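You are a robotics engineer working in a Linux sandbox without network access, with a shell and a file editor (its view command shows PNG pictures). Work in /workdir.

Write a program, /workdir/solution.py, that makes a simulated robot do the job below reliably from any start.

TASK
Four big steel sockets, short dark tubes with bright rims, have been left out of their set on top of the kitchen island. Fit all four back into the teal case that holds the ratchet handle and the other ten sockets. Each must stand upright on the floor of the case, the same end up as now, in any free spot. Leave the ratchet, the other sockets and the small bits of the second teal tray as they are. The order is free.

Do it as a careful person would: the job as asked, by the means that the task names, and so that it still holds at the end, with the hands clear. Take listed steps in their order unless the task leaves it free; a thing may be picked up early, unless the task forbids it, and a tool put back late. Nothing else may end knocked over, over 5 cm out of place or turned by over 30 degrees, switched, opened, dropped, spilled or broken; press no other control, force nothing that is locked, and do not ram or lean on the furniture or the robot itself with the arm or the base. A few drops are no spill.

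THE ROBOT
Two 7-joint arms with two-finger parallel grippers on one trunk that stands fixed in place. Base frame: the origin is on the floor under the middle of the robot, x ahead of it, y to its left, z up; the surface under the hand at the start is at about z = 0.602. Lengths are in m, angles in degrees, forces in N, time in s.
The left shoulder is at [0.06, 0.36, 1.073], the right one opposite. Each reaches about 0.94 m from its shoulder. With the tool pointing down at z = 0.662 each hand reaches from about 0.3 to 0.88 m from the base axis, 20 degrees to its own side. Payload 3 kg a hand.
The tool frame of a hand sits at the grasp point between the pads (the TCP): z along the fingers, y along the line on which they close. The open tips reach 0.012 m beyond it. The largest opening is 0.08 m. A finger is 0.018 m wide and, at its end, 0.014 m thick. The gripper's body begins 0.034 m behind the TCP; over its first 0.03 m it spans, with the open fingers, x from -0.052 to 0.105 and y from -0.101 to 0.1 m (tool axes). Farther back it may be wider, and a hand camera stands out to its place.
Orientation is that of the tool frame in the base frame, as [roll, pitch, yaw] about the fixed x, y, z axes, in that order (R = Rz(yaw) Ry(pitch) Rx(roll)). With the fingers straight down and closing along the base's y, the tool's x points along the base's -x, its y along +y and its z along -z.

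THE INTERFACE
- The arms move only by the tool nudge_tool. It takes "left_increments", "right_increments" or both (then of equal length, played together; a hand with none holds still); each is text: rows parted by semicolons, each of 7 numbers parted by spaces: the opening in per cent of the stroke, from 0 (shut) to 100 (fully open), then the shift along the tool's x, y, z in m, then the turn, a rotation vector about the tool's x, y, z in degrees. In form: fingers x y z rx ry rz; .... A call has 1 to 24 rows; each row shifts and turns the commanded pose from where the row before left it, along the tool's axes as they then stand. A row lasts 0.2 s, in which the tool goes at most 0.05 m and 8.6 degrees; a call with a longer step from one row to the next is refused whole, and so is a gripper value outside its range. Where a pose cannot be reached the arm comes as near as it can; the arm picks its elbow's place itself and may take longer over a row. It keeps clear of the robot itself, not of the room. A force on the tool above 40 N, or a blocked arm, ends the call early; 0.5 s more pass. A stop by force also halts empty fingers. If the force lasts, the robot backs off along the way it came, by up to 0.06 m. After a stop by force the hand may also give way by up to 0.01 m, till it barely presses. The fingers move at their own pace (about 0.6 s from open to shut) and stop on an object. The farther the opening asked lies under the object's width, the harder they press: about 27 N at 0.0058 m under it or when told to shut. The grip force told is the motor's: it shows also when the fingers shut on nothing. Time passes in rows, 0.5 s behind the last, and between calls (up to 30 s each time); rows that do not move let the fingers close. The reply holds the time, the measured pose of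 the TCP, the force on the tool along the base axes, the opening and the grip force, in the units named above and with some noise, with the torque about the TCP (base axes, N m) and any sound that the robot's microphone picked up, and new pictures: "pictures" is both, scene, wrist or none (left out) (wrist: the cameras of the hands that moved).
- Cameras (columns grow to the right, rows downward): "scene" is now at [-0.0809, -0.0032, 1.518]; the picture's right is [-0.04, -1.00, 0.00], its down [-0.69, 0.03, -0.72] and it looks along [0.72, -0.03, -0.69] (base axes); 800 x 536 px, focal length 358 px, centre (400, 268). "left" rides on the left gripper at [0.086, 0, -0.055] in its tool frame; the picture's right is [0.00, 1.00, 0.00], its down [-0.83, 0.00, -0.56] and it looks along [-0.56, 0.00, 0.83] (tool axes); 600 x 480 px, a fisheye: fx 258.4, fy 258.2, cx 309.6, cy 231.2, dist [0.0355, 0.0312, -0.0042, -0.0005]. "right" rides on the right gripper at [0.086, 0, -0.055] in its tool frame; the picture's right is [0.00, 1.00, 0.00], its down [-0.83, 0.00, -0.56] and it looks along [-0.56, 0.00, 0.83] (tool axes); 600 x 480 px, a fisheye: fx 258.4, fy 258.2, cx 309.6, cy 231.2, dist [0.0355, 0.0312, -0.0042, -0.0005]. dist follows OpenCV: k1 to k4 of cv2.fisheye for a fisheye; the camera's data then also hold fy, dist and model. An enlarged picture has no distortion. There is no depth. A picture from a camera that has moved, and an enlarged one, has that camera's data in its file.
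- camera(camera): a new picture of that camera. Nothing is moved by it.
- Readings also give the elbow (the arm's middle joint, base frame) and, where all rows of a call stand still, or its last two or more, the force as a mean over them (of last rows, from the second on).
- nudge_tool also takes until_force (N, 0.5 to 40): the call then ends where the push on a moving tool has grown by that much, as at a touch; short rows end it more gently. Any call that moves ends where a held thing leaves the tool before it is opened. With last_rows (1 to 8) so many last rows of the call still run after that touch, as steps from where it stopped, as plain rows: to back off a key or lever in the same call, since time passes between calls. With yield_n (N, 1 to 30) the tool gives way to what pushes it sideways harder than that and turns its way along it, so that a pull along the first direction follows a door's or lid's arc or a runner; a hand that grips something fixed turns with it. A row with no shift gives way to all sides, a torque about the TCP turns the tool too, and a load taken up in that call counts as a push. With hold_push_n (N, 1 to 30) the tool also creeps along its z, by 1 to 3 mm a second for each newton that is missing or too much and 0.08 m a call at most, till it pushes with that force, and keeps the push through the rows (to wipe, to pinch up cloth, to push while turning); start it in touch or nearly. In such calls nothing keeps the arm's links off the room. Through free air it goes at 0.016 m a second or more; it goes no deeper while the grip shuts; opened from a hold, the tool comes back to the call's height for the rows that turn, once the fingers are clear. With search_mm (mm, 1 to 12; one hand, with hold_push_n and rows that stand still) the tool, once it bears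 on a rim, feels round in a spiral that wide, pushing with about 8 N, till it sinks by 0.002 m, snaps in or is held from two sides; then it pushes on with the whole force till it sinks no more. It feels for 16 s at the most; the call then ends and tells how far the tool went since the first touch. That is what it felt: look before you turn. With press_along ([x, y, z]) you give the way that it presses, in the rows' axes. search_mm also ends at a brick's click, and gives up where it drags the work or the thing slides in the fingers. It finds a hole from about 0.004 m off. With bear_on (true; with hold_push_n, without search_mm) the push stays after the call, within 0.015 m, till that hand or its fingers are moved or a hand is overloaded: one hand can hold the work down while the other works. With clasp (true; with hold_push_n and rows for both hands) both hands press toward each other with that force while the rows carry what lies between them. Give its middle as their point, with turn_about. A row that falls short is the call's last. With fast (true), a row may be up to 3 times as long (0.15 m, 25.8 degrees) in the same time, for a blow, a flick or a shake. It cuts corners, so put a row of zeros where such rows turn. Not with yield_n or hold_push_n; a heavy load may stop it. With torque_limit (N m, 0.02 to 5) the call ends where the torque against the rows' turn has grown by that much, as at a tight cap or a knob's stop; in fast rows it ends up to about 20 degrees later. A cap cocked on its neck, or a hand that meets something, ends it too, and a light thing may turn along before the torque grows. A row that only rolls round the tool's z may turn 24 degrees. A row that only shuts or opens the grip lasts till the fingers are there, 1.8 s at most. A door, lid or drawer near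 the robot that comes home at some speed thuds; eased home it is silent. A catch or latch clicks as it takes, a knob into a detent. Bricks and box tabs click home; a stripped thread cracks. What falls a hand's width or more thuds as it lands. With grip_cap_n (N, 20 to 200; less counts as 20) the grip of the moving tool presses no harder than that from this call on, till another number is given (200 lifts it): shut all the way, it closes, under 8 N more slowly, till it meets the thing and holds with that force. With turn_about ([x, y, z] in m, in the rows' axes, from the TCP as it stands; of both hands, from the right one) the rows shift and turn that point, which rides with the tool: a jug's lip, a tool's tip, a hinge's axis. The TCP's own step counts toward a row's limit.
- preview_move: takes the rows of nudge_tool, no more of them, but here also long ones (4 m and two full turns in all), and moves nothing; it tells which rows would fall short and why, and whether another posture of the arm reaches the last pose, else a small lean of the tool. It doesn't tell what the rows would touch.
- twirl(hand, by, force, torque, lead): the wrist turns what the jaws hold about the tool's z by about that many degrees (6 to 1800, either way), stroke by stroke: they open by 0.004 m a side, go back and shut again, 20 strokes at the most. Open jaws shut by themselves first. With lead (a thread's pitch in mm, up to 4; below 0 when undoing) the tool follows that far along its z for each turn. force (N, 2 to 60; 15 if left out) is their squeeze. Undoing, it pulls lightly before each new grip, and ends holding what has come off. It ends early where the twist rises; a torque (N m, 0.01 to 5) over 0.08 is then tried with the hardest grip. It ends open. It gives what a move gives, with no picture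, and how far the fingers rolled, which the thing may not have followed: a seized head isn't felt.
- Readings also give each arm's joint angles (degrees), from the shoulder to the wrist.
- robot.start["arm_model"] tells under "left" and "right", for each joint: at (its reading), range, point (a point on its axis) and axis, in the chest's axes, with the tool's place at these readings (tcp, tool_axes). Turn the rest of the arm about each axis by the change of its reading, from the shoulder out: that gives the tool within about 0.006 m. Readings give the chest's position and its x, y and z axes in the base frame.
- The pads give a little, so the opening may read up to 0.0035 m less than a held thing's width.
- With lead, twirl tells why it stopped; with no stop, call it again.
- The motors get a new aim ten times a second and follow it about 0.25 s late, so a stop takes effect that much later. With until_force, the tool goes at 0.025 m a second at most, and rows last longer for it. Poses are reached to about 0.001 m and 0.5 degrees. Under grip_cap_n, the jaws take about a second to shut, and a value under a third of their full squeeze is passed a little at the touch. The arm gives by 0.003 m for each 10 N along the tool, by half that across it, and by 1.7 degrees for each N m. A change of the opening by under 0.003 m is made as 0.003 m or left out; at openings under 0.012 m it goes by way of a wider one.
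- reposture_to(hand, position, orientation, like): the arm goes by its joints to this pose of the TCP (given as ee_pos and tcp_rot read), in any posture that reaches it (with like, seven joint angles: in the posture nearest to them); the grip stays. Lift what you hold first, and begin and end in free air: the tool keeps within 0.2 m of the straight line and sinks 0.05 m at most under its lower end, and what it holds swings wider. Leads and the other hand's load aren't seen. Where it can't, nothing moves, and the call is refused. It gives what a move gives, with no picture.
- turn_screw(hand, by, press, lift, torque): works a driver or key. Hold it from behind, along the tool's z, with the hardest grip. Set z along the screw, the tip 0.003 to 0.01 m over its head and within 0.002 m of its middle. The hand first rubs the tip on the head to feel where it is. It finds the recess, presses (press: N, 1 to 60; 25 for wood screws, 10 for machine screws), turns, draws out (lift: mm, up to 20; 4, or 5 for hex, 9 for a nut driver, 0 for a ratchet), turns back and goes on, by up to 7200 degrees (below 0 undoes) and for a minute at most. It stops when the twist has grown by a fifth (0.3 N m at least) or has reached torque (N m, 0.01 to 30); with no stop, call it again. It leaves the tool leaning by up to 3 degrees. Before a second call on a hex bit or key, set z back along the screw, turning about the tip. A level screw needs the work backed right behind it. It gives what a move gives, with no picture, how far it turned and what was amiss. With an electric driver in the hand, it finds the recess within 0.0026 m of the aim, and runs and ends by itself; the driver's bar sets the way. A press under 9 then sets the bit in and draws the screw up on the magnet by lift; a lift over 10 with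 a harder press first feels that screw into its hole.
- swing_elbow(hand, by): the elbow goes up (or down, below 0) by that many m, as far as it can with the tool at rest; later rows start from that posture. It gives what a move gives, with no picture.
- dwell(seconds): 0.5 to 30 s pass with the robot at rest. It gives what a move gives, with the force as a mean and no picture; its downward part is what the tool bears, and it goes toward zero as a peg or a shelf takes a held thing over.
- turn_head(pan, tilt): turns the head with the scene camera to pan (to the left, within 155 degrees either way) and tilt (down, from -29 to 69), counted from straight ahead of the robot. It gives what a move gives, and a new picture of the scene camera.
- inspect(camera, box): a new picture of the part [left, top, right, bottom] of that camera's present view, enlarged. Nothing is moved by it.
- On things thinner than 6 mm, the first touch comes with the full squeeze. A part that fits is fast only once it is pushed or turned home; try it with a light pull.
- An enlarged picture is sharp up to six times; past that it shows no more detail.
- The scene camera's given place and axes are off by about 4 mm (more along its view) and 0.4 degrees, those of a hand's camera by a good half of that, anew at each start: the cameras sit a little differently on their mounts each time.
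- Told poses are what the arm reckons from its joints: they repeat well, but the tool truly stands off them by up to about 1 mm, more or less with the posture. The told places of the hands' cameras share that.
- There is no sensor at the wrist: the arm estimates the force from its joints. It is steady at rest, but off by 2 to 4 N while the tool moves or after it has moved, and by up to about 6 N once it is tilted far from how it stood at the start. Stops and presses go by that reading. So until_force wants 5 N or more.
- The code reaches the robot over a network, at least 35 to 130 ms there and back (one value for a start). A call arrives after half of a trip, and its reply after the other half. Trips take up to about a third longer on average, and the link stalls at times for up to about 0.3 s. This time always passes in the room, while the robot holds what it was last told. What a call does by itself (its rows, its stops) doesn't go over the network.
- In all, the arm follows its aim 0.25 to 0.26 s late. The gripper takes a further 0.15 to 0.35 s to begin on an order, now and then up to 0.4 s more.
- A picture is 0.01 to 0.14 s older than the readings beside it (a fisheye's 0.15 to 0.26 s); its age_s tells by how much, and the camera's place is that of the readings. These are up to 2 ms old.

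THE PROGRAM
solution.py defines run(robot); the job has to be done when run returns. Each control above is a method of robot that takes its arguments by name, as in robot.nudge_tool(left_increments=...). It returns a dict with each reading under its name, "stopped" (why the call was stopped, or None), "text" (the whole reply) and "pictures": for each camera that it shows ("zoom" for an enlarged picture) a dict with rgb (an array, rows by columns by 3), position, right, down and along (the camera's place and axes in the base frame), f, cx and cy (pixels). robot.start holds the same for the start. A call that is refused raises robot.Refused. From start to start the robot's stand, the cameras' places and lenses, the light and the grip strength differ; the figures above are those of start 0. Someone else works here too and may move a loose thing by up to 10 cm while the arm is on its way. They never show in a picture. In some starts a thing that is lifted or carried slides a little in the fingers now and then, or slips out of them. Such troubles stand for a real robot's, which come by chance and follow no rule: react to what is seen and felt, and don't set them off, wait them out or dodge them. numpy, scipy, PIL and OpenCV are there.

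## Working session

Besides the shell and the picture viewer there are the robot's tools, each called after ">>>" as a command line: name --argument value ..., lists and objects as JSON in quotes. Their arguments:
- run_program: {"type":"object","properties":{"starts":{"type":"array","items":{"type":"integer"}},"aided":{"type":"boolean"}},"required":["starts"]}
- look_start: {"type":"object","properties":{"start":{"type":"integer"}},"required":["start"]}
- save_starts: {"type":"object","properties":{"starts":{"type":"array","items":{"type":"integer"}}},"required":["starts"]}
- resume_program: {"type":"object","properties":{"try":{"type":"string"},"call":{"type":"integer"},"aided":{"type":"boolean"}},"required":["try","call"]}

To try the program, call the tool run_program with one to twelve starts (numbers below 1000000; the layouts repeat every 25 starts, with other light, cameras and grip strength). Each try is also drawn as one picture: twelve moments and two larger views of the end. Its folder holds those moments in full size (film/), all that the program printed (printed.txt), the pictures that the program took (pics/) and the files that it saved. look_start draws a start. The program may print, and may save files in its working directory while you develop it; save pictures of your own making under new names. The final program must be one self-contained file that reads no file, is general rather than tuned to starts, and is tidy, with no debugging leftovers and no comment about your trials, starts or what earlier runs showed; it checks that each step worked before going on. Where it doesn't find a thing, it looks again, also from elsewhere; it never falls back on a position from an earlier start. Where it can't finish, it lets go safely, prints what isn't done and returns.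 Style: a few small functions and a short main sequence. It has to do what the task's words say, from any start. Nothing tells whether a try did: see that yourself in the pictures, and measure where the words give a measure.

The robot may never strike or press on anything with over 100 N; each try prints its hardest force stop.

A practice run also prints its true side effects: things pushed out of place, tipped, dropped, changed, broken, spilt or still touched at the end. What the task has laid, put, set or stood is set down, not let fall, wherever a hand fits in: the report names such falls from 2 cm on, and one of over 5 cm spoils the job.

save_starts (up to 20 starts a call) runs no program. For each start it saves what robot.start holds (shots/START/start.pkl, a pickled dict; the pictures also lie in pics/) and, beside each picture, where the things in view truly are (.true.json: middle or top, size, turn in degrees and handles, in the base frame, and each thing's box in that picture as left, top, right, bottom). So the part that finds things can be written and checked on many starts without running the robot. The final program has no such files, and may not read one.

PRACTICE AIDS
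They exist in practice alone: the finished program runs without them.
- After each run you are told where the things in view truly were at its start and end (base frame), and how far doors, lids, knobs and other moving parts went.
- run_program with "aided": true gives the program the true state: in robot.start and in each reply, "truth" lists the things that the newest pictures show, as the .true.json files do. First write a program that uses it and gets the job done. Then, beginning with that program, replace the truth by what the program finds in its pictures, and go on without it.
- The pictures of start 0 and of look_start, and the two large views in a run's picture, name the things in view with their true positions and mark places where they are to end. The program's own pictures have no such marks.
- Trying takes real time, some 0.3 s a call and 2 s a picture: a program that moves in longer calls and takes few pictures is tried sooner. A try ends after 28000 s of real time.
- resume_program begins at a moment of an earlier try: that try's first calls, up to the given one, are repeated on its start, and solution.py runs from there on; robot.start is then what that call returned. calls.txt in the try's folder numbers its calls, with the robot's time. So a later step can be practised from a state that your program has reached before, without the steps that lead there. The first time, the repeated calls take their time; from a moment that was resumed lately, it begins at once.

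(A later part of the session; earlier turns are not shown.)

View /workdir/a.png

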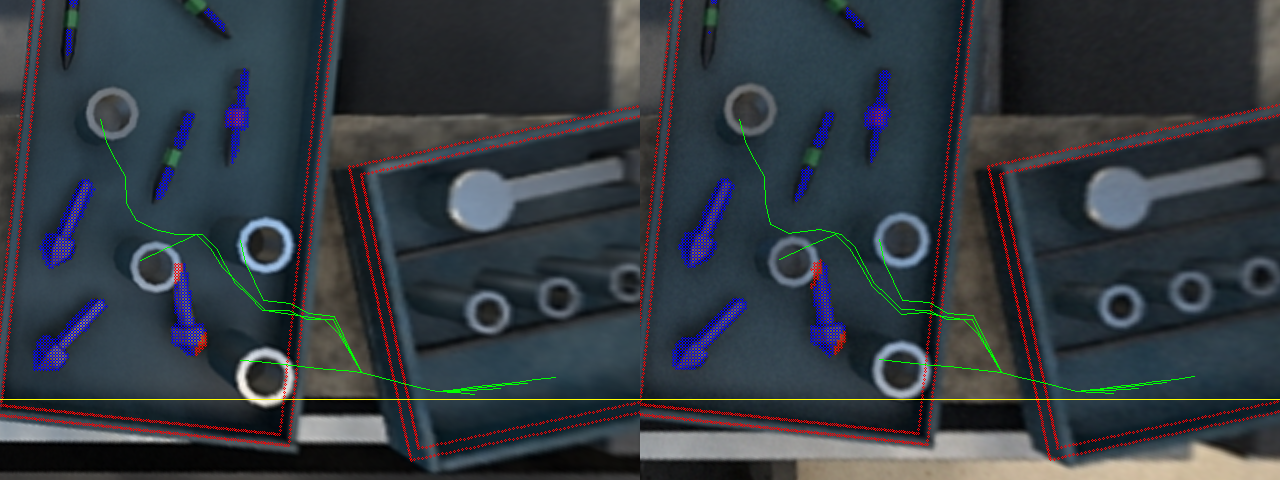

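```bash
cd /workdir; ls; wc -l main.py; cat main.py
```

```text
a.png
b.png
collect_aided.py
data.py
dev.sh
devtail.py
exp1.py
exp2.py
exp3.py
exp4.py
exp5.py
fdata.py
geo.py
hdata.py
head_aided.py
m0.png
m12.png
m18.png
m24.png
m6.png
main.py
main_v1.py
main_v2.py
mont.py
mounts.pkl
pics
runs
shots
solution.py
start0
summ.py
t1.py
t10.py
t11.py
t12.py
t2.out
t2.py
t3.py
t4.py
t5.py
t6.py
t7.py
t8.py
t9.py
tile.py
vis.py
532 main.py
"""Puts the four big sockets back into the socket set case.

Each round surveys both trays with the left hand's camera and then makes one move. A socket is
carried in a deep grip and set down with the fingers along the free lane of the case. To leave
room for the next one, it is then taken by its top, across the lane, and closed up to the row.
"""
from collections import namedtuple

import cv2
import numpy as np
from scipy import ndimage, optimize
from scipy.spatial import KDTree
from scipy.spatial.transform import Rotation

SOCKETS_IN, SOCKETS_OUT, SOCKET_HEIGHT, BIG_RADIUS = 10, 4, 0.026, 0.0105
TRAY_HALF, WALL_THICK, RIM_OVER_WALL = np.array([0.13, 0.075]), 0.005, 0.009
STROKE, FINGER_WIDTH, FINGER_THICK, TIP_LENGTH = 0.08, 0.018, 0.014, 0.012
GRIP_DEPTH, LEAST_DEPTH, FINGER_PLAY = 0.019, 0.005, 0.0035
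HOVER, CLEARANCE, ROW_GAP, LONG_SLIDE = 0.047, 0.006, 0.003, 0.011
CALIBRATION_VIEWS = [(0, 20, 0.3), (0, -10, 0.16), (-90, 15, 0.2), (-180, 20, 0.18)]  # yaw, pitch, distance
UP = np.array([0.0, 0.0, 1.0])

Rim = namedtuple("Rim", "at radius")
Tray = namedtuple("Tray", "at turn")  # at: middle, at the height of the walls' tops
Scene = namedtuple("Scene", "case tray rims obstacles")
Load = namedtuple("Load", "radius grip rim")  # at the grip: the TCP's place from the rim, and what held_rim told
Layout = namedtuple("Layout", "kept start end offset")


class Setback(Exception):
    """A step did not work out."""


# Geometry

def unit(degrees):
    angle = np.radians(degrees)
    return np.stack([np.cos(angle), np.sin(angle), 0 * angle], -1)


def axes_at(turn):
    return unit(turn + np.array([0, 90]))


def attitude(yaw, pitch, roll=0):
    """Fingers down; a positive pitch raises the camera's side."""
    return Rotation.from_euler("ZYX", [yaw, pitch + 180, -roll], degrees=True)


def closing_along(turn):
    """The yaw, near the middle of the wrist's range, at which the fingers close along that direction."""
    return (turn + 110) % 180 - 200


def grid(middle, half, step):
    x, y = np.meshgrid(*(np.arange(-h, h + step / 2, step) for h in half), indexing="ij")
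    return middle + np.dstack([x, y, 0 * x])


def local(tray, points):
    return (points - tray.at) @ axes_at(tray.turn).T


def outside(tray, points):
    return (abs(local(tray, points)) - TRAY_HALF).max(-1)


def wall_points(tray, inset):
    corners = np.array([[1, 1], [-1, 1], [-1, -1], [1, -1], [1, 1]]) * (TRAY_HALF - inset) @ axes_at(tray.turn)
    return tray.at + np.linspace(corners[:-1], corners[1:], 130).reshape(-1, 3)


def rim_points(rim):
    return rim.at + rim.radius * unit(np.arange(0, 360, 10))


# Pictures

def camera_axes(picture):
    return np.array([picture["right"], picture["down"], picture["along"]])


def remounted(picture, mount):
    """The picture with its camera shifted and turned by a correction given in the camera's axes."""
    axes = camera_axes(picture)
    right, down, along = Rotation.from_rotvec(mount[3:]).as_matrix() @ axes
    return {**picture, "position": picture["position"] + mount[:3] @ axes, "right": right, "down": down, "along": along}


def colours(picture, points, lowest=0.23):
    """What the picture shows at a 2D array of points; NaN beyond its edge and low down, where the fingers may be."""
    x, y, z = np.moveaxis((points - picture["position"]) @ camera_axes(picture).T, -1, 0)
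    scale, seen = 1 / np.maximum(z, 1e-3), z > 0
    if "dist" in picture:
        off_axis = np.hypot(x, y) + 1e-9
        angle = np.arctan2(off_axis, z)
        scale = angle * np.polyval([*picture["dist"][::-1], 1], angle ** 2) / off_axis
        seen = (angle < 1.08) & (y < lowest * z)
    column = picture["f"] * x * scale + picture["cx"] - 0.5
    row = picture.get("fy", picture["f"]) * y * scale + picture["cy"] - 0.5
    rgb = cv2.remap(np.float32(picture["rgb"]), np.float32(column), np.float32(row), cv2.INTER_LINEAR,
                    borderValue=(np.nan,) * 3)
    rgb[~seen] = np.nan
    return rgb


def mean_seen(layers):
    return np.nansum(layers, 0) / np.isfinite(layers).sum(0).clip(1)


def tealness(rgb):
    return np.log(rgb + 8) @ np.float32([-1, 0.5, 0.5])


def inflow(image, faint):
    """Summed over a shape, this tells how well the image falls off all round the shape's outline."""
    slopes = np.nan_to_num(np.gradient(cv2.GaussianBlur(image, (0, 0), 1)))
    slopes /= np.sqrt((slopes ** 2).sum(0) + faint ** 2)
    return -np.gradient(slopes[0], axis=0) - np.gradient(slopes[1], axis=1)


def peaks(score, least, apart):
    found = np.argwhere((score == ndimage.maximum_filter(score, apart)) & (score > least))
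    return sorted(map(tuple, found), key=lambda cell: -score[cell])


# Finding upright sockets

def fit_rim(picture, at, radius):
    """Fits a level circle to a bright rim's outer edge; None if it is no rim of an open tube."""
    spokes, offsets = unit(np.arange(0, 360, 7.5)), np.linspace(-0.002, 0.002, 21)
    model = np.c_[spokes[:, :2], np.ones(len(spokes))]
    for _ in range(3):
        red = colours(picture, at + (radius + offsets)[:, None, None] * spokes)[..., 0]
        fall = np.nan_to_num(-ndimage.gaussian_filter1d(red, 2, axis=0, order=1, mode="nearest")).clip(0)
        edge = np.average(np.broadcast_to(offsets[:, None], fall.shape), 0, fall ** 4 + 1e-9)
        clear = weight = fall.max(0) > 0.15 * np.median(fall.max(0))
        for _ in range(6):
            fit = np.linalg.lstsq(model * weight[:, None], edge * weight, rcond=None)[0]
            weight = clear / np.hypot(1, (model @ fit - edge) / 0.0004)
        at, radius = at + [*fit[:2], 0], radius + fit[2]
    red = np.nan_to_num(colours(picture, at + radius * np.array([0.88, 0.6, 0.45])[:, None, None] * spokes)[..., 0])
    hollow = np.percentile(red[1:], 15) < 0.85 * np.median(red[0])
    return Rim(at, radius) if hollow and np.mean(weight > 0.5) > 0.7 else None


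def rims_in(picture, middle, half, step=0.0007):
    """The rims in one picture, as they would lie in the level plane through middle."""
    points = grid(middle, [half, half], step)
    flow = inflow(np.log(colours(picture, points)[..., 0] + 8), 0.06)
    radii, distance = np.arange(0.0055, 0.017, 0.0005), np.hypot(*np.mgrid[-25:26, -25:26])
    scores = np.array([cv2.filter2D(flow, -1, (r / step + 0.5 - distance).clip(0, 1)) * step / (2 * np.pi * r) for r in radii])
    fits = [fit_rim(picture, points[c], radii[scores[:, c[0], c[1]].argmax()]) for c in peaks(scores.max(0), 0.7, 25)]
    return [rim for rim in fits if rim]


def match(pictures, middle):
    """Groups of sightings (picture, rim) that show one and the same rim."""
    sightings = [(picture, rim) for picture in pictures for rim in rims_in(picture, middle, 0.3)]
    if not sightings:
        return []
    eyes = np.array([picture["position"] for picture, _ in sightings])
    shrink = 1 - np.arange(-0.05, 0.05, 0.002)[:, None] / (eyes[:, 2] - middle[2])
    places = eyes + shrink[..., None] * ([rim.at for _, rim in sightings] - eyes)
    radii = shrink * [rim.radius for _, rim in sightings]
    misfit = ((places[:, None] - places[:, :, None]) ** 2).sum(-1) + (3 * (radii[:, None] - radii[:, :, None])) ** 2
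    agree = (1 - misfit / 0.012 ** 2).clip(0) * (eyes[:, None] != eyes).any(-1)
    groups = []
    while agree.max() > 0:
        level, seed = np.unravel_index(agree.sum(-1).argmax(), agree.shape[:2])
        members = [seed, *np.flatnonzero(agree[level, seed])]
        groups.append([sightings[m] for m in members])
        agree[:, members] = agree[:, :, members] = 0
    return groups


def triangulate(group, mount):
    """The rim that a group of sightings shows, and by how much their rays miss it."""
    eyes, rays, spans = [], [], []
    for picture, rim in group:
        moved, ray = remounted(picture, mount), rim.at - picture["position"]
        eyes.append(moved["position"])
        rays.append(camera_axes(picture) @ ray @ camera_axes(moved) / np.linalg.norm(ray))
        spans.append(rim.radius / -ray[2])
    eyes, rays = np.array(eyes), np.array(rays)
    across = np.eye(3) - rays[:, :, None] * rays[:, None]
    at = np.linalg.solve(across.sum(0), np.einsum("nij,nj->i", across, eyes))
    return Rim(at, np.median(spans * (eyes[:, 2] - at[2]))), np.einsum("nij,nj->ni", across, at - eyes).ravel()


def calibrate(groups):
    """The correction of the camera's mount that makes the rays of each group meet."""
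    def misfit(mount):
        misses = [triangulate(group, mount)[1] / 0.0005 for group in groups if len(group) > 2]
        return np.concatenate([*misses, mount / np.repeat([0.004, 0.006], 3)])
    return optimize.least_squares(misfit, np.zeros(6), loss="soft_l1", x_scale=0.001).x


# Finding the trays

def outline_trays(pictures, middle, half, step):
    """The two best teal outlines of a tray's size in the level plane through middle, and their scores."""
    points, around, turns = grid(middle, half, step), grid(0, [0.156, 0.156], step), np.arange(0, 180, 3)
    flow = np.mean([inflow(tealness(colours(picture, points)), 0.1) for picture in pictures], 0)
    shapes = [(0.5 - outside(Tray(0, turn), around) / step).clip(0, 1) for turn in turns]
    scores = np.array([cv2.filter2D(flow, -1, shape, borderType=cv2.BORDER_CONSTANT) for shape in shapes])
    best = scores.max(0) * step / (4 * TRAY_HALF.sum())
    cells = peaks(best, -1, int(0.2 / step))[:2]
    return [Tray(points[c], turns[scores[:, c[0], c[1]].argmax()]) for c in cells], np.array([best[c] for c in cells])


def fit_tray(pictures, tray, step=0.001):
    """Fits a roughly known tray to the light line that the tops of its walls make."""
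    points = grid(tray.at, [0.17, 0.17], step)
    ridge = -ndimage.gaussian_laplace(mean_seen([colours(p, points) @ [-0.6, 0.5, 0.5] for p in pictures]), 1.5)

    def moved(by):
        return Tray(tray.at + [by[0] * step, by[1] * step, 0], tray.turn + by[2] / 2)

    def cost(by):
        cells = (wall_points(moved(by), WALL_THICK / 2) - points[0, 0]).T[:2] / step
        return -ndimage.map_coordinates(ridge, cells, order=1).mean()
    return moved(optimize.brute(cost, [(-8, 8)] * 3, Ns=9))


def bits_in(pictures, tray, rims):
    """Points on top of the bits in a tray; the brightly coloured ones stand as high as its walls."""
    points = grid(tray.at - 0.009 * UP, [0.15, 0.15], 0.0015)
    nearest = sorted(pictures, key=lambda picture: np.linalg.norm(picture["position"] - tray.at))[:2]
    teal = mean_seen([tealness(colours(picture, points)) for picture in nearest])
    lack = (ndimage.median_filter(teal, 17) - teal) * (outside(tray, points) < -2 * WALL_THICK)
    tall = ndimage.binary_propagation(lack > 0.45, mask=lack > 0.13)
    unhidden = np.all([np.linalg.norm((points - rim.at)[..., :2], axis=-1) > rim.radius + 0.01 for rim in rims], 0)
    return np.vstack([points[tall] + 0.009 * UP, points[(lack > 0.13) & unhidden]])


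def locate_trays(robot):
    """Roughly where the two trays are, from the head camera; their size tells their height."""
    for pan, tilt in (0, 50), (15, 60), (-15, 60), (0, 35):
        picture, found = robot.turn_head(pan=pan, tilt=tilt)["pictures"]["scene"], []
        for height in np.arange(0.6, 1.11, 0.02):
            trays, scores = outline_trays([picture], np.array([0.55, 0, height]), [0.45, 0.7], 0.006)
            found.append((scores.sum() / (picture["position"][2] - height), trays))
        score, trays = max(found, key=lambda entry: entry[0])
        if score > 1.4:
            return trays
    raise Setback("the two teal trays are not in sight")


def survey(hand, trays, distance, thorough):
    """Looks at both trays from several sides; a thorough survey also calibrates the camera."""
    middle = np.mean([tray.at for tray in trays], 0) + RIM_OVER_WALL * UP
    pictures = [hand.view(middle, *view) for view in CALIBRATION_VIEWS * thorough]
    for tray, pitches in zip(sorted(trays, key=lambda tray: tray.at[1]), [(-10, 25), (25, -10)]):
        pictures += [hand.view(tray.at, closing_along(tray.turn), pitch, distance) for pitch in pitches]
    groups = match(pictures, middle)
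    if len(groups) < SOCKETS_OUT:
        return None
    correction = calibrate(groups) if thorough else np.zeros(6)
    hand.mount = hand.mount + correction
    pictures = [remounted(picture, correction) for picture in pictures]
    rims = [triangulate(group, correction)[0] for group in groups]
    level = np.median([rim.at[2] for rim in rims])
    for rim in rims:
        if abs(rim.at[2] - level) < 0.0025:
            rim.at[2] = level
    middle[2] = level - RIM_OVER_WALL
    trays = [fit_tray(pictures, tray) for tray in outline_trays(pictures, middle, [0.3, 0.35], 0.003)[0]]
    tray, case = sorted(trays, key=lambda tray: sum(outside(tray, rim.at) < 0 for rim in rims))
    case = case._replace(turn=case.turn + 180 * (local(case, tray.at)[0] < 0))
    walls = [wall_points(tray, inset) for tray in trays for inset in (0, WALL_THICK)]
    return Scene(case, tray, rims, np.vstack([*walls, bits_in(pictures, tray, rims)]))


def look(hand, trays):
    """A survey, made again from elsewhere as long as sockets are missing in it."""
    scenes = []
    for distance in 0.15, 0.19, 0.13:
        scenes.append(survey(hand, trays, distance, distance != 0.15 or not hand.mount.any()))
        if scenes[-1] and len(scenes[-1].rims) >= SOCKETS_IN + SOCKETS_OUT:
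            break
    if not any(scenes):
        raise Setback("the socket set is not in sight")
    return max(filter(None, scenes), key=lambda scene: len(scene.rims))


# Moving

class Hand:
    """An arm whose pose is the tool's place, yaw and pitch."""

    def __init__(self, robot, side):
        self.robot, self.side, self.reply = robot, side, robot.start
        self.opening, self.mount, self.felt = STROKE, np.zeros(6), []

    def read(self, name):
        return np.array(self.reply[f"{self.side}_{name}"])

    def turn(self):
        return Rotation.from_euler("xyz", self.read("tcp_rot"), degrees=True)

    def angles(self):
        yaw, pitch, roll = (self.turn() * attitude(0, 0).inv()).as_euler("ZYX", degrees=True)
        return np.array([(yaw - 90) % 360 - 270, pitch, roll])

    def play(self, steps, **options):
        rows = [" ".join(f"{value:.5f}" for value in [100 * self.opening / STROKE, *step]) for step in steps]
        for first in range(0, len(rows), 24):
            self.reply = self.robot.nudge_tool(**{f"{self.side}_increments": ";".join(rows[first:first + 24])}, **options)
            if self.reply["stopped"]:
                break

    def follow(self, path, yaw, pitch, **options):
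        """One row for each waypoint, turning evenly on the way; tells whether the tool got there without a stop."""
        turns = [attitude(*angles) for angles in np.linspace(self.angles(), [yaw, pitch, 0], len(path) + 1)]
        shifts = np.diff([self.read("ee_pos"), *path], axis=0)
        self.play([[*a.inv().apply(shift), *(a.inv() * b).as_rotvec(degrees=True)]
                   for a, b, shift in zip(turns, turns[1:], shifts)], **options)
        return not self.reply["stopped"] and np.linalg.norm(path[-1] - self.read("ee_pos")) < 0.003

    def move(self, at, yaw, pitch=0, via=(), pace=0.04, **options):
        """Goes straight, or by way of the points given, at most pace metres a row."""
        corners = np.array([self.read("ee_pos"), *via, at])
        reached = np.r_[0, np.linalg.norm(np.diff(corners, axis=0), axis=1).cumsum()]
        rows = int(max(reached[-1] / pace, np.linalg.norm(self.angles() - [yaw, pitch, 0]) / 6)) + 1
        stations = np.linspace(0, reached[-1], rows + 1)[1:]
        return self.follow(np.transpose([np.interp(stations, reached, c) for c in corners.T]), yaw, pitch, **options)

    def feel(self, at, yaw, pitch=0, slack=0.002):
        """Goes down slowly to a touch; tells whether it came within slack of the place. An early touch is felt for twice."""
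        for _ in range(2):
            self.move(at, yaw, pitch, pace=0.0025, until_force=6)
            if self.read("ee_pos")[2] < at[2] + slack:
                return True
        return False

    def grip(self, opening):
        self.opening = opening
        self.play([np.zeros(6)])

    def picture(self, settle=True):
        if settle:
            self.play([np.zeros(6)])
        return remounted(self.robot.camera(camera=self.side)["pictures"][self.side], self.mount)

    def view(self, focus, yaw, pitch, distance):
        """A picture with the focus at that distance beyond the fingers, where they do not hide it."""
        self.move(focus - attitude(yaw, pitch).apply([0.07 - 0.29 * distance, 0, distance]), yaw, pitch)
        return self.picture()


def obstacles_for(scene, *spared):
    return np.vstack([scene.obstacles, *(rim_points(rim) for rim in scene.rims if not any(rim is s for s in spared))])


def plan_grip(obstacles, socket, yaws):
    """The yaw that leaves the fingers most room round a socket, and how low their tips may go."""
    def lowest(yaw, margin):
        reach = np.array([FINGER_WIDTH / 2, socket.radius + FINGER_PLAY + FINGER_THICK]) + margin
        under = (abs((obstacles - socket.at) @ axes_at(yaw).T) < reach).all(1)
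        return max(socket.at[2] - GRIP_DEPTH, obstacles[under, 2].max(initial=0) + 0.0015)
    yaw = min(yaws, key=lambda yaw: sum(lowest(yaw, margin) for margin in (0.001, 0.002, 0.004, 0.007)))
    return yaw, lowest(yaw, 0.001)


def take(hand, obstacles, socket, yaws):
    """Grips an upright socket, after a last look at it; returns the yaw of the grip."""
    yaw, tips = plan_grip(np.vstack([obstacles, *hand.felt]), socket, yaws)
    if tips > socket.at[2] - LEAST_DEPTH:
        hand.felt.clear()
        raise Setback("the fingers have no room round the socket")
    hand.opening = 2 * (socket.radius + FINGER_PLAY)
    if not hand.move(socket.at + HOVER * UP, yaw):
        raise Setback("the hand did not get over the socket")
    seen = [rim.at for rim in rims_in(hand.picture(), socket.at, 0.03) if np.linalg.norm(rim.at - socket.at) < 0.004]
    if not seen:
        raise Setback("the socket is no longer where it was")
    at = (seen[0] + socket.at) / 2
    hand.move(at + (TIP_LENGTH + 0.006) * UP, yaw)
    if not hand.feel([*at[:2], tips + TIP_LENGTH], yaw):
        sides = np.outer([-1, 1], unit(yaw + 90)) * (hand.opening + FINGER_THICK) / 2
        hand.felt.append(hand.read("ee_pos") - TIP_LENGTH * UP + sides)
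        raise Setback("a finger met something beside the socket")
    if hand.reply["stopped"]:
        hand.move(hand.read("ee_pos") + 0.001 * UP, yaw)
    hand.grip(0)
    if abs(hand.read("width") - 2 * socket.radius) > 0.004:
        raise Setback("the grip missed the socket")
    return yaw


def line(start, end):
    return np.linspace(start, end, int(np.linalg.norm(end - start) / 0.01) + 2)


def route(obstacles, socket, goal):
    """Waypoints from a socket to a goal that pass over as few things as they can."""
    offsets, aside = np.arange(-16, 17), np.cross(UP, goal - socket.at)
    places = line(socket.at, goal)[:, None] + offsets[:, None] * aside * 0.003 / np.linalg.norm(aside)
    gaps = KDTree(obstacles[:, :2]).query(places[..., :2])[0] - socket.radius
    risks, jumps = np.interp(gaps, [-0.004, 0.003], [4, 1]), abs(offsets - offsets[:, None])
    lengths = np.where(jumps < 5, np.hypot(1, 0.3 * jumps), np.inf)
    costs, ways = np.where(offsets, np.inf, 0), [[socket.at]] * len(offsets)
    for row, behind, ahead in zip(places[1:], risks, risks[1:]):
        totals = costs + lengths * (behind + ahead[:, None])
        costs, ways = totals.min(1), [[*ways[before], place] for before, place in zip(totals.argmin(1), row)]
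    return np.array(ways[len(offsets) // 2])


def held_rim(hand, radius):
    """How far over the TCP the held socket's rim is: where a ring stands out best from both its sides."""
    heights, spokes = np.arange(-0.014, 0.015, 0.0005), radius * unit(np.arange(0, 360, 10))
    for second_look in False, True:
        picture = hand.picture(settle=second_look)
        if hand.read("width") < radius:
            raise Setback("the socket slipped out of the fingers")
        middles = hand.read("ee_pos") + heights[:, None, None] * UP
        hole, rim, beyond = (np.log(colours(picture, middles + share * spokes, 1)[..., 0] + 8) for share in (0.6, 0.86, 1.12))
        contrast = (np.tanh(3 * (rim - hole)) + np.tanh(3 * (rim - beyond))).mean(1)
        if contrast[heights > -0.009].max() > 1.2:
            break
    return heights[contrast.argmax()]


def slide(hand, load):
    return load.rim - held_rim(hand, load.radius)


def set_down(hand, load, spot):
    """Lowers the socket till it touches; tells whether its rim is then as low as the spot."""
    hand.feel(spot + load.grip + (slide(hand, load) - 0.008) * UP, hand.angles()[0], slack=0.0095)
    return hand.read("ee_pos")[2] - load.grip[2] - slide(hand, load) < spot[2] + 0.003


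def carry(hand, load, path, height, yaw):
    """Lifts the rim to a height, turns and follows the path in short steps, making up for any slide before each."""
    steps = [path[:1], path[:1], *np.array_split(path[1:], len(path) // 2)]
    for step, turn in zip(steps, [hand.angles()[0]] + [yaw] * len(steps)):
        here, sunk = hand.read("ee_pos") - load.grip, slide(hand, load)
        if sunk > LONG_SLIDE and set_down(hand, load, np.r_[here[:2], path[-1][2]]):
            raise Setback("the socket slid far in the fingers")
        *via, end = [[*at[:2], height + sunk] + load.grip for at in (here, *step)]
        hand.move(end, turn, via=via, pace=0.012)
    return set_down(hand, load, path[-1])


def relocate(hand, scene, socket, stations, yaws, yaw, lift):
    """Takes a socket by way of the stations and stands it at the last; where something is in the way there, it is put back."""
    obstacles = obstacles_for(scene, socket)
    path = np.vstack([route(obstacles, socket, stations[0]), *(line(*leg)[1:] for leg in zip(stations, stations[1:]))])
    under = KDTree(path[:, :2]).query(obstacles[:, :2])[0] < socket.radius + 0.001
    height = max(obstacles[under, 2].max(initial=0) + CLEARANCE + SOCKET_HEIGHT, path[:, 2].max() + lift)
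    first_yaw = take(hand, obstacles, socket, yaws)
    load = Load(socket.radius, hand.read("ee_pos") - socket.at, held_rim(hand, socket.radius))
    if not carry(hand, load, path, height, yaw):
        carry(hand, load, path[::-1], height, first_yaw)
    hand.grip(2 * socket.radius + 0.004)


def withdraw(hand, scene):
    """Opens the fingers a little if they are shut and lifts them straight out."""
    if not hand.opening:
        hand.grip(hand.read("width") + 0.005)
    hand.move([*hand.read("ee_pos")[:2], scene.case.at[2] + 0.07], hand.angles()[0], pace=0.02)


# Deciding

def read_layout(scene):
    """The set's sockets and the longest free stretch in line with one of their rows, in the case's axes."""
    kept = np.array([local(scene.case, rim.at) for rim in scene.rims if outside(scene.case, rim.at) < 0])
    if len(kept) < SOCKETS_IN:
        raise Setback("the case with the ten sockets is not in sight")
    points = obstacles_for(scene)
    along, across = local(scene.case, points[outside(scene.case, points) < 0]).T
    stretches = []
    for offset in kept[:, 1]:
        stops = np.sort(along[abs(across - offset) < 0.014])
        stretches += [(start, end, offset) for start, end in zip(stops, stops[1:])]
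    return Layout(kept, *max(stretches, key=lambda stretch: stretch[1] - stretch[0]))


def big_sockets(scene, layout):
    """The rims of the upright sockets that were not in the case to begin with."""
    return [rim for rim in scene.rims
            if rim.radius > BIG_RADIUS and np.linalg.norm(layout.kept - local(scene.case, rim.at), axis=1).min() > 0.006]


def in_case(case, along, across):
    """Where the rim of a socket is that stands on the case's floor."""
    return case.at + RIM_OVER_WALL * UP + [along, across] @ axes_at(case.turn)


def next_move(scene, layout):
    """Arguments for relocate, or None once all upright big sockets stand in the lane."""
    case, sockets, start, lane = scene.case, big_sockets(scene, layout), layout.start, layout.offset
    lengthwise, crosswise = closing_along(case.turn), closing_along(case.turn + 90)
    row = [s for s in sockets if outside(case, s.at) < 0 and abs(local(case, s.at)[1] - lane) < 0.022]
    out = [s for s in sockets if not any(s is r for r in row)]
    for socket in sorted(row, key=lambda s: local(case, s.at)[0]):
        (along, across), spot = local(case, socket.at), in_case(case, start + ROW_GAP + socket.radius, lane)
        askew = abs(across - lane) > 0.0045 or abs(socket.at[2] - spot[2]) > 0.002
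        if askew or (out and along - socket.radius > start + 2 * ROW_GAP):
            return socket, [spot], [crosswise], crosswise, 0.003
        start = along + socket.radius
    if out:
        # Over the wall slantwise: not by way of the case's corner, which may overhang, nor above its dividing rib.
        stations = [in_case(case, TRAY_HALF[0] + 0.015, 0.55 * lane), in_case(case, TRAY_HALF[0] - 0.02, 0.9 * lane),
                    in_case(case, (start + layout.end) / 2, lane)]
        socket = min(out, key=lambda s: np.linalg.norm(s.at - stations[0]))
        yaws = sorted(range(-200, -20, 5), key=lambda yaw: abs(yaw - lengthwise))
        return socket, stations, yaws, lengthwise, SOCKET_HEIGHT - RIM_OVER_WALL + CLEARANCE


def run(robot):
    hand, other = Hand(robot, "left"), Hand(robot, "right")
    other.move([0.35, -0.55, 1.22], 0)
    hand.move([0.45, 0.42, 1.22], 0)
    scene = look(hand, locate_trays(robot))
    layout = read_layout(scene)
    for _ in range(14):
        sockets = big_sockets(scene, layout)
        move = next_move(scene, layout)
        print(round(hand.reply["time_s"]), len(scene.rims), *sorted(np.round(np.r_[s.radius * 10, local(scene.case, s.at), s.at[2] - scene.case.at[2] - 0.009] * 1e3).astype(int).tolist() for s in sockets), file=open("plan.txt", "a"))
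        if not move:
            break
        try:
            relocate(hand, scene, *move)
        except Setback as setback:
            print(setback, hand.reply["time_s"], hand.read("ee_pos"), "tray", round(outside(scene.tray, hand.read("ee_pos")) * 1e3), "case", round(outside(scene.case, hand.read("ee_pos")) * 1e3))
        withdraw(hand, scene)
        scene = look(hand, scene[:2])
```

```bash
cd /workdir; cat exp5.py; cat devtail.py; cat dev.sh; cat summ.py
```

```text
_held, SEQ = held_rim, []


def held_rim(hand, radius):
    h = _held(hand, radius)
    SEQ.append((h, hand.read("ee_pos")))
    return h


def run(robot):
    import pickle
    hand, other = Hand(robot, "left"), Hand(robot, "right")
    known, camera = {}, robot.camera
    class R:
        Refused, start = robot.Refused, robot.start
        def __getattr__(self, name):
            def call(**kw):
                r = getattr(robot, name)(**kw)
                t = r.get("truth") or []
                known.update({x["name"]: x for x in (t["things"] if isinstance(t, dict) else t)})
                return r
            return call
    hand.robot = R()
    other.move([0.35, -0.55, 1.22], 0)
    hand.move([0.45, 0.42, 1.22], 0)
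    scene = look(hand, locate_trays(robot))
    first = scene
    layout = read_layout(scene)
    off = scene.case.at - [0.4, -0.097, 0.939]
    out, events, lengthwise = open("events.txt", "w"), 0, closing_along(scene.case.turn)
    where = lambda p: "t%d/c%d/z%d" % (outside(first.tray, p) * 1e3, outside(first.case, p) * 1e3, p[2] * 1e3 - 900)
    last = None
    for k in range(LIMIT):
        inside = sorted((s for s in big_sockets(scene, layout) if outside(scene.case, s.at) < 0), key=lambda s: local(scene.case, s.at)[0])
        move, tag = next_move(scene, layout), "in"
        mid, home = np.array([0.415, 0.116, 0.948]) + off, np.array([0.47, 0.17, 0.948]) + off
        if len(inside) > 3:
            move, tag = (inside[-1], [in_case(scene.case, 0.11, 0.044), in_case(scene.case, 0.145, 0.027), np.array([0.385, 0.095, 0.948]) + off, mid], [lengthwise], lengthwise, 0.023), "out"
        elif last == "out" and move and np.linalg.norm(move[0].at - mid) < 0.01:
            move, tag = (move[0], [home], move[2], -60, 0.023), "home"
        last = tag
        if move[-1] < 0.01:
            tag = "low"
        SEQ.clear()
        msg = ""
        try:
            relocate(hand, scene, *move)
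        except Setback as setback:
            msg = str(setback)[11:26] + " " + where(hand.read("ee_pos"))
        withdraw(hand, scene)
        slides = ["%.1f@%s" % ((a[0] - b[0]) * 1e3, where(b[1])) for a, b in zip(SEQ, SEQ[1:]) if abs(a[0] - b[0]) > 0.0016]
        scene = survey(hand, scene[:2], 0.15, False)
        moved = [round(np.linalg.norm(a.at[:2] - b.at[:2]) * 1e3) for a, b in zip(scene[:2], first[:2])]
        tilted = [(n[:5], np.round((x["centre"] - off) * 1e3), x["tilt"]) for n, x in known.items() if "mm socket" in n and x["tilt"] > 3]
        events += bool(slides or "slipp" in msg)
        print(tag, *(slides + [msg] if slides or msg else ["clean"]), *([moved] if max(moved) > 2 else []), *tilted, *(["rims", len(scene.rims)] if len(scene.rims) != 14 else []), file=out, flush=True)
        if tilted or len(scene.rims) < 14 or max(moved) > 8 or (k > 19 and not events):
            break


LIMIT = 70


_run, _held = run, held_rim


def held_rim(hand, radius):
    h = _held(hand, radius)
    print("   held %.1f" % (h * 1e3), file=LOG[0], flush=True)
    return h


LOG = []


def run(robot):
    log = open("log.txt", "w")
    LOG.append(log)

    class Spy:
        Refused, start, count = robot.Refused, robot.start, 0

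        def __getattr__(self, name):
            def call(**kw):
                r = getattr(robot, name)(**kw)
                Spy.count += 1
                if "left_ee_pos" in r and name != "camera":
                    rows = kw.get("left_increments", "").count(";") + 1
                    t = r.get("truth") or []
                    t = t["things"] if isinstance(t, dict) else t
                    near = [(x["name"][:9], np.round((np.array(x["centre"]) - r["left_ee_pos"]) * 1e3).astype(int).tolist(), x.get("tilt")) for x in t
                            if "centre" in x and "case" not in x["name"] and "tray" not in x["name"] and np.linalg.norm(np.array(x["centre"]) - r["left_ee_pos"]) < 0.06]
                    print(Spy.count, r["time_s"], name[:5], rows, "uf" * ("until_force" in kw), "PIC" * bool(r.get("pictures")), r["left_ee_pos"], [round(x) for x in r["left_tcp_rot"]], r["left_width"],
                          [round(x) for x in r["left_contact_force"]], (r["stopped"] or "")[:90], *near, file=log, flush=True)
                return r
            return call
    _run(Spy())
#!/bin/sh
cd /workdir && cat main.py devtail.py > solution.py && python -c "import solution"
import re,glob,sys,ast
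for d in sorted(glob.glob('runs/'+sys.argv[1]+'*')):
    print('==',d[5:],open(d+'/printed.txt').read().strip().replace('\n',' | '))
    seq,out=[],[]
    for l in list(open(d+'/log.txt'))+['0 0 x PICVIEW']:
        if l.startswith('   held'): seq.append(float(l.split()[1]))
        elif seq and (l.startswith('0 0') or float(re.search(r'\[(.*?)\]',l)[1].split(',')[2])>1.0):
            v=[seq[0]]
            for x in seq[1:]:
                if abs(x-v[-1])>1.1: v.append(x)
            out.append('>'.join('%g'%x for x in v)+'(%d)'%len(seq)); seq=[]
    print('  ',*out)
    print('  ',open(d+'/plan.txt').read().splitlines()[-1])
```

```bash
cd /workdir; cat main.py exp5.py > solution.py; python -c "import solution"; echo ok
```

```text
ok
```

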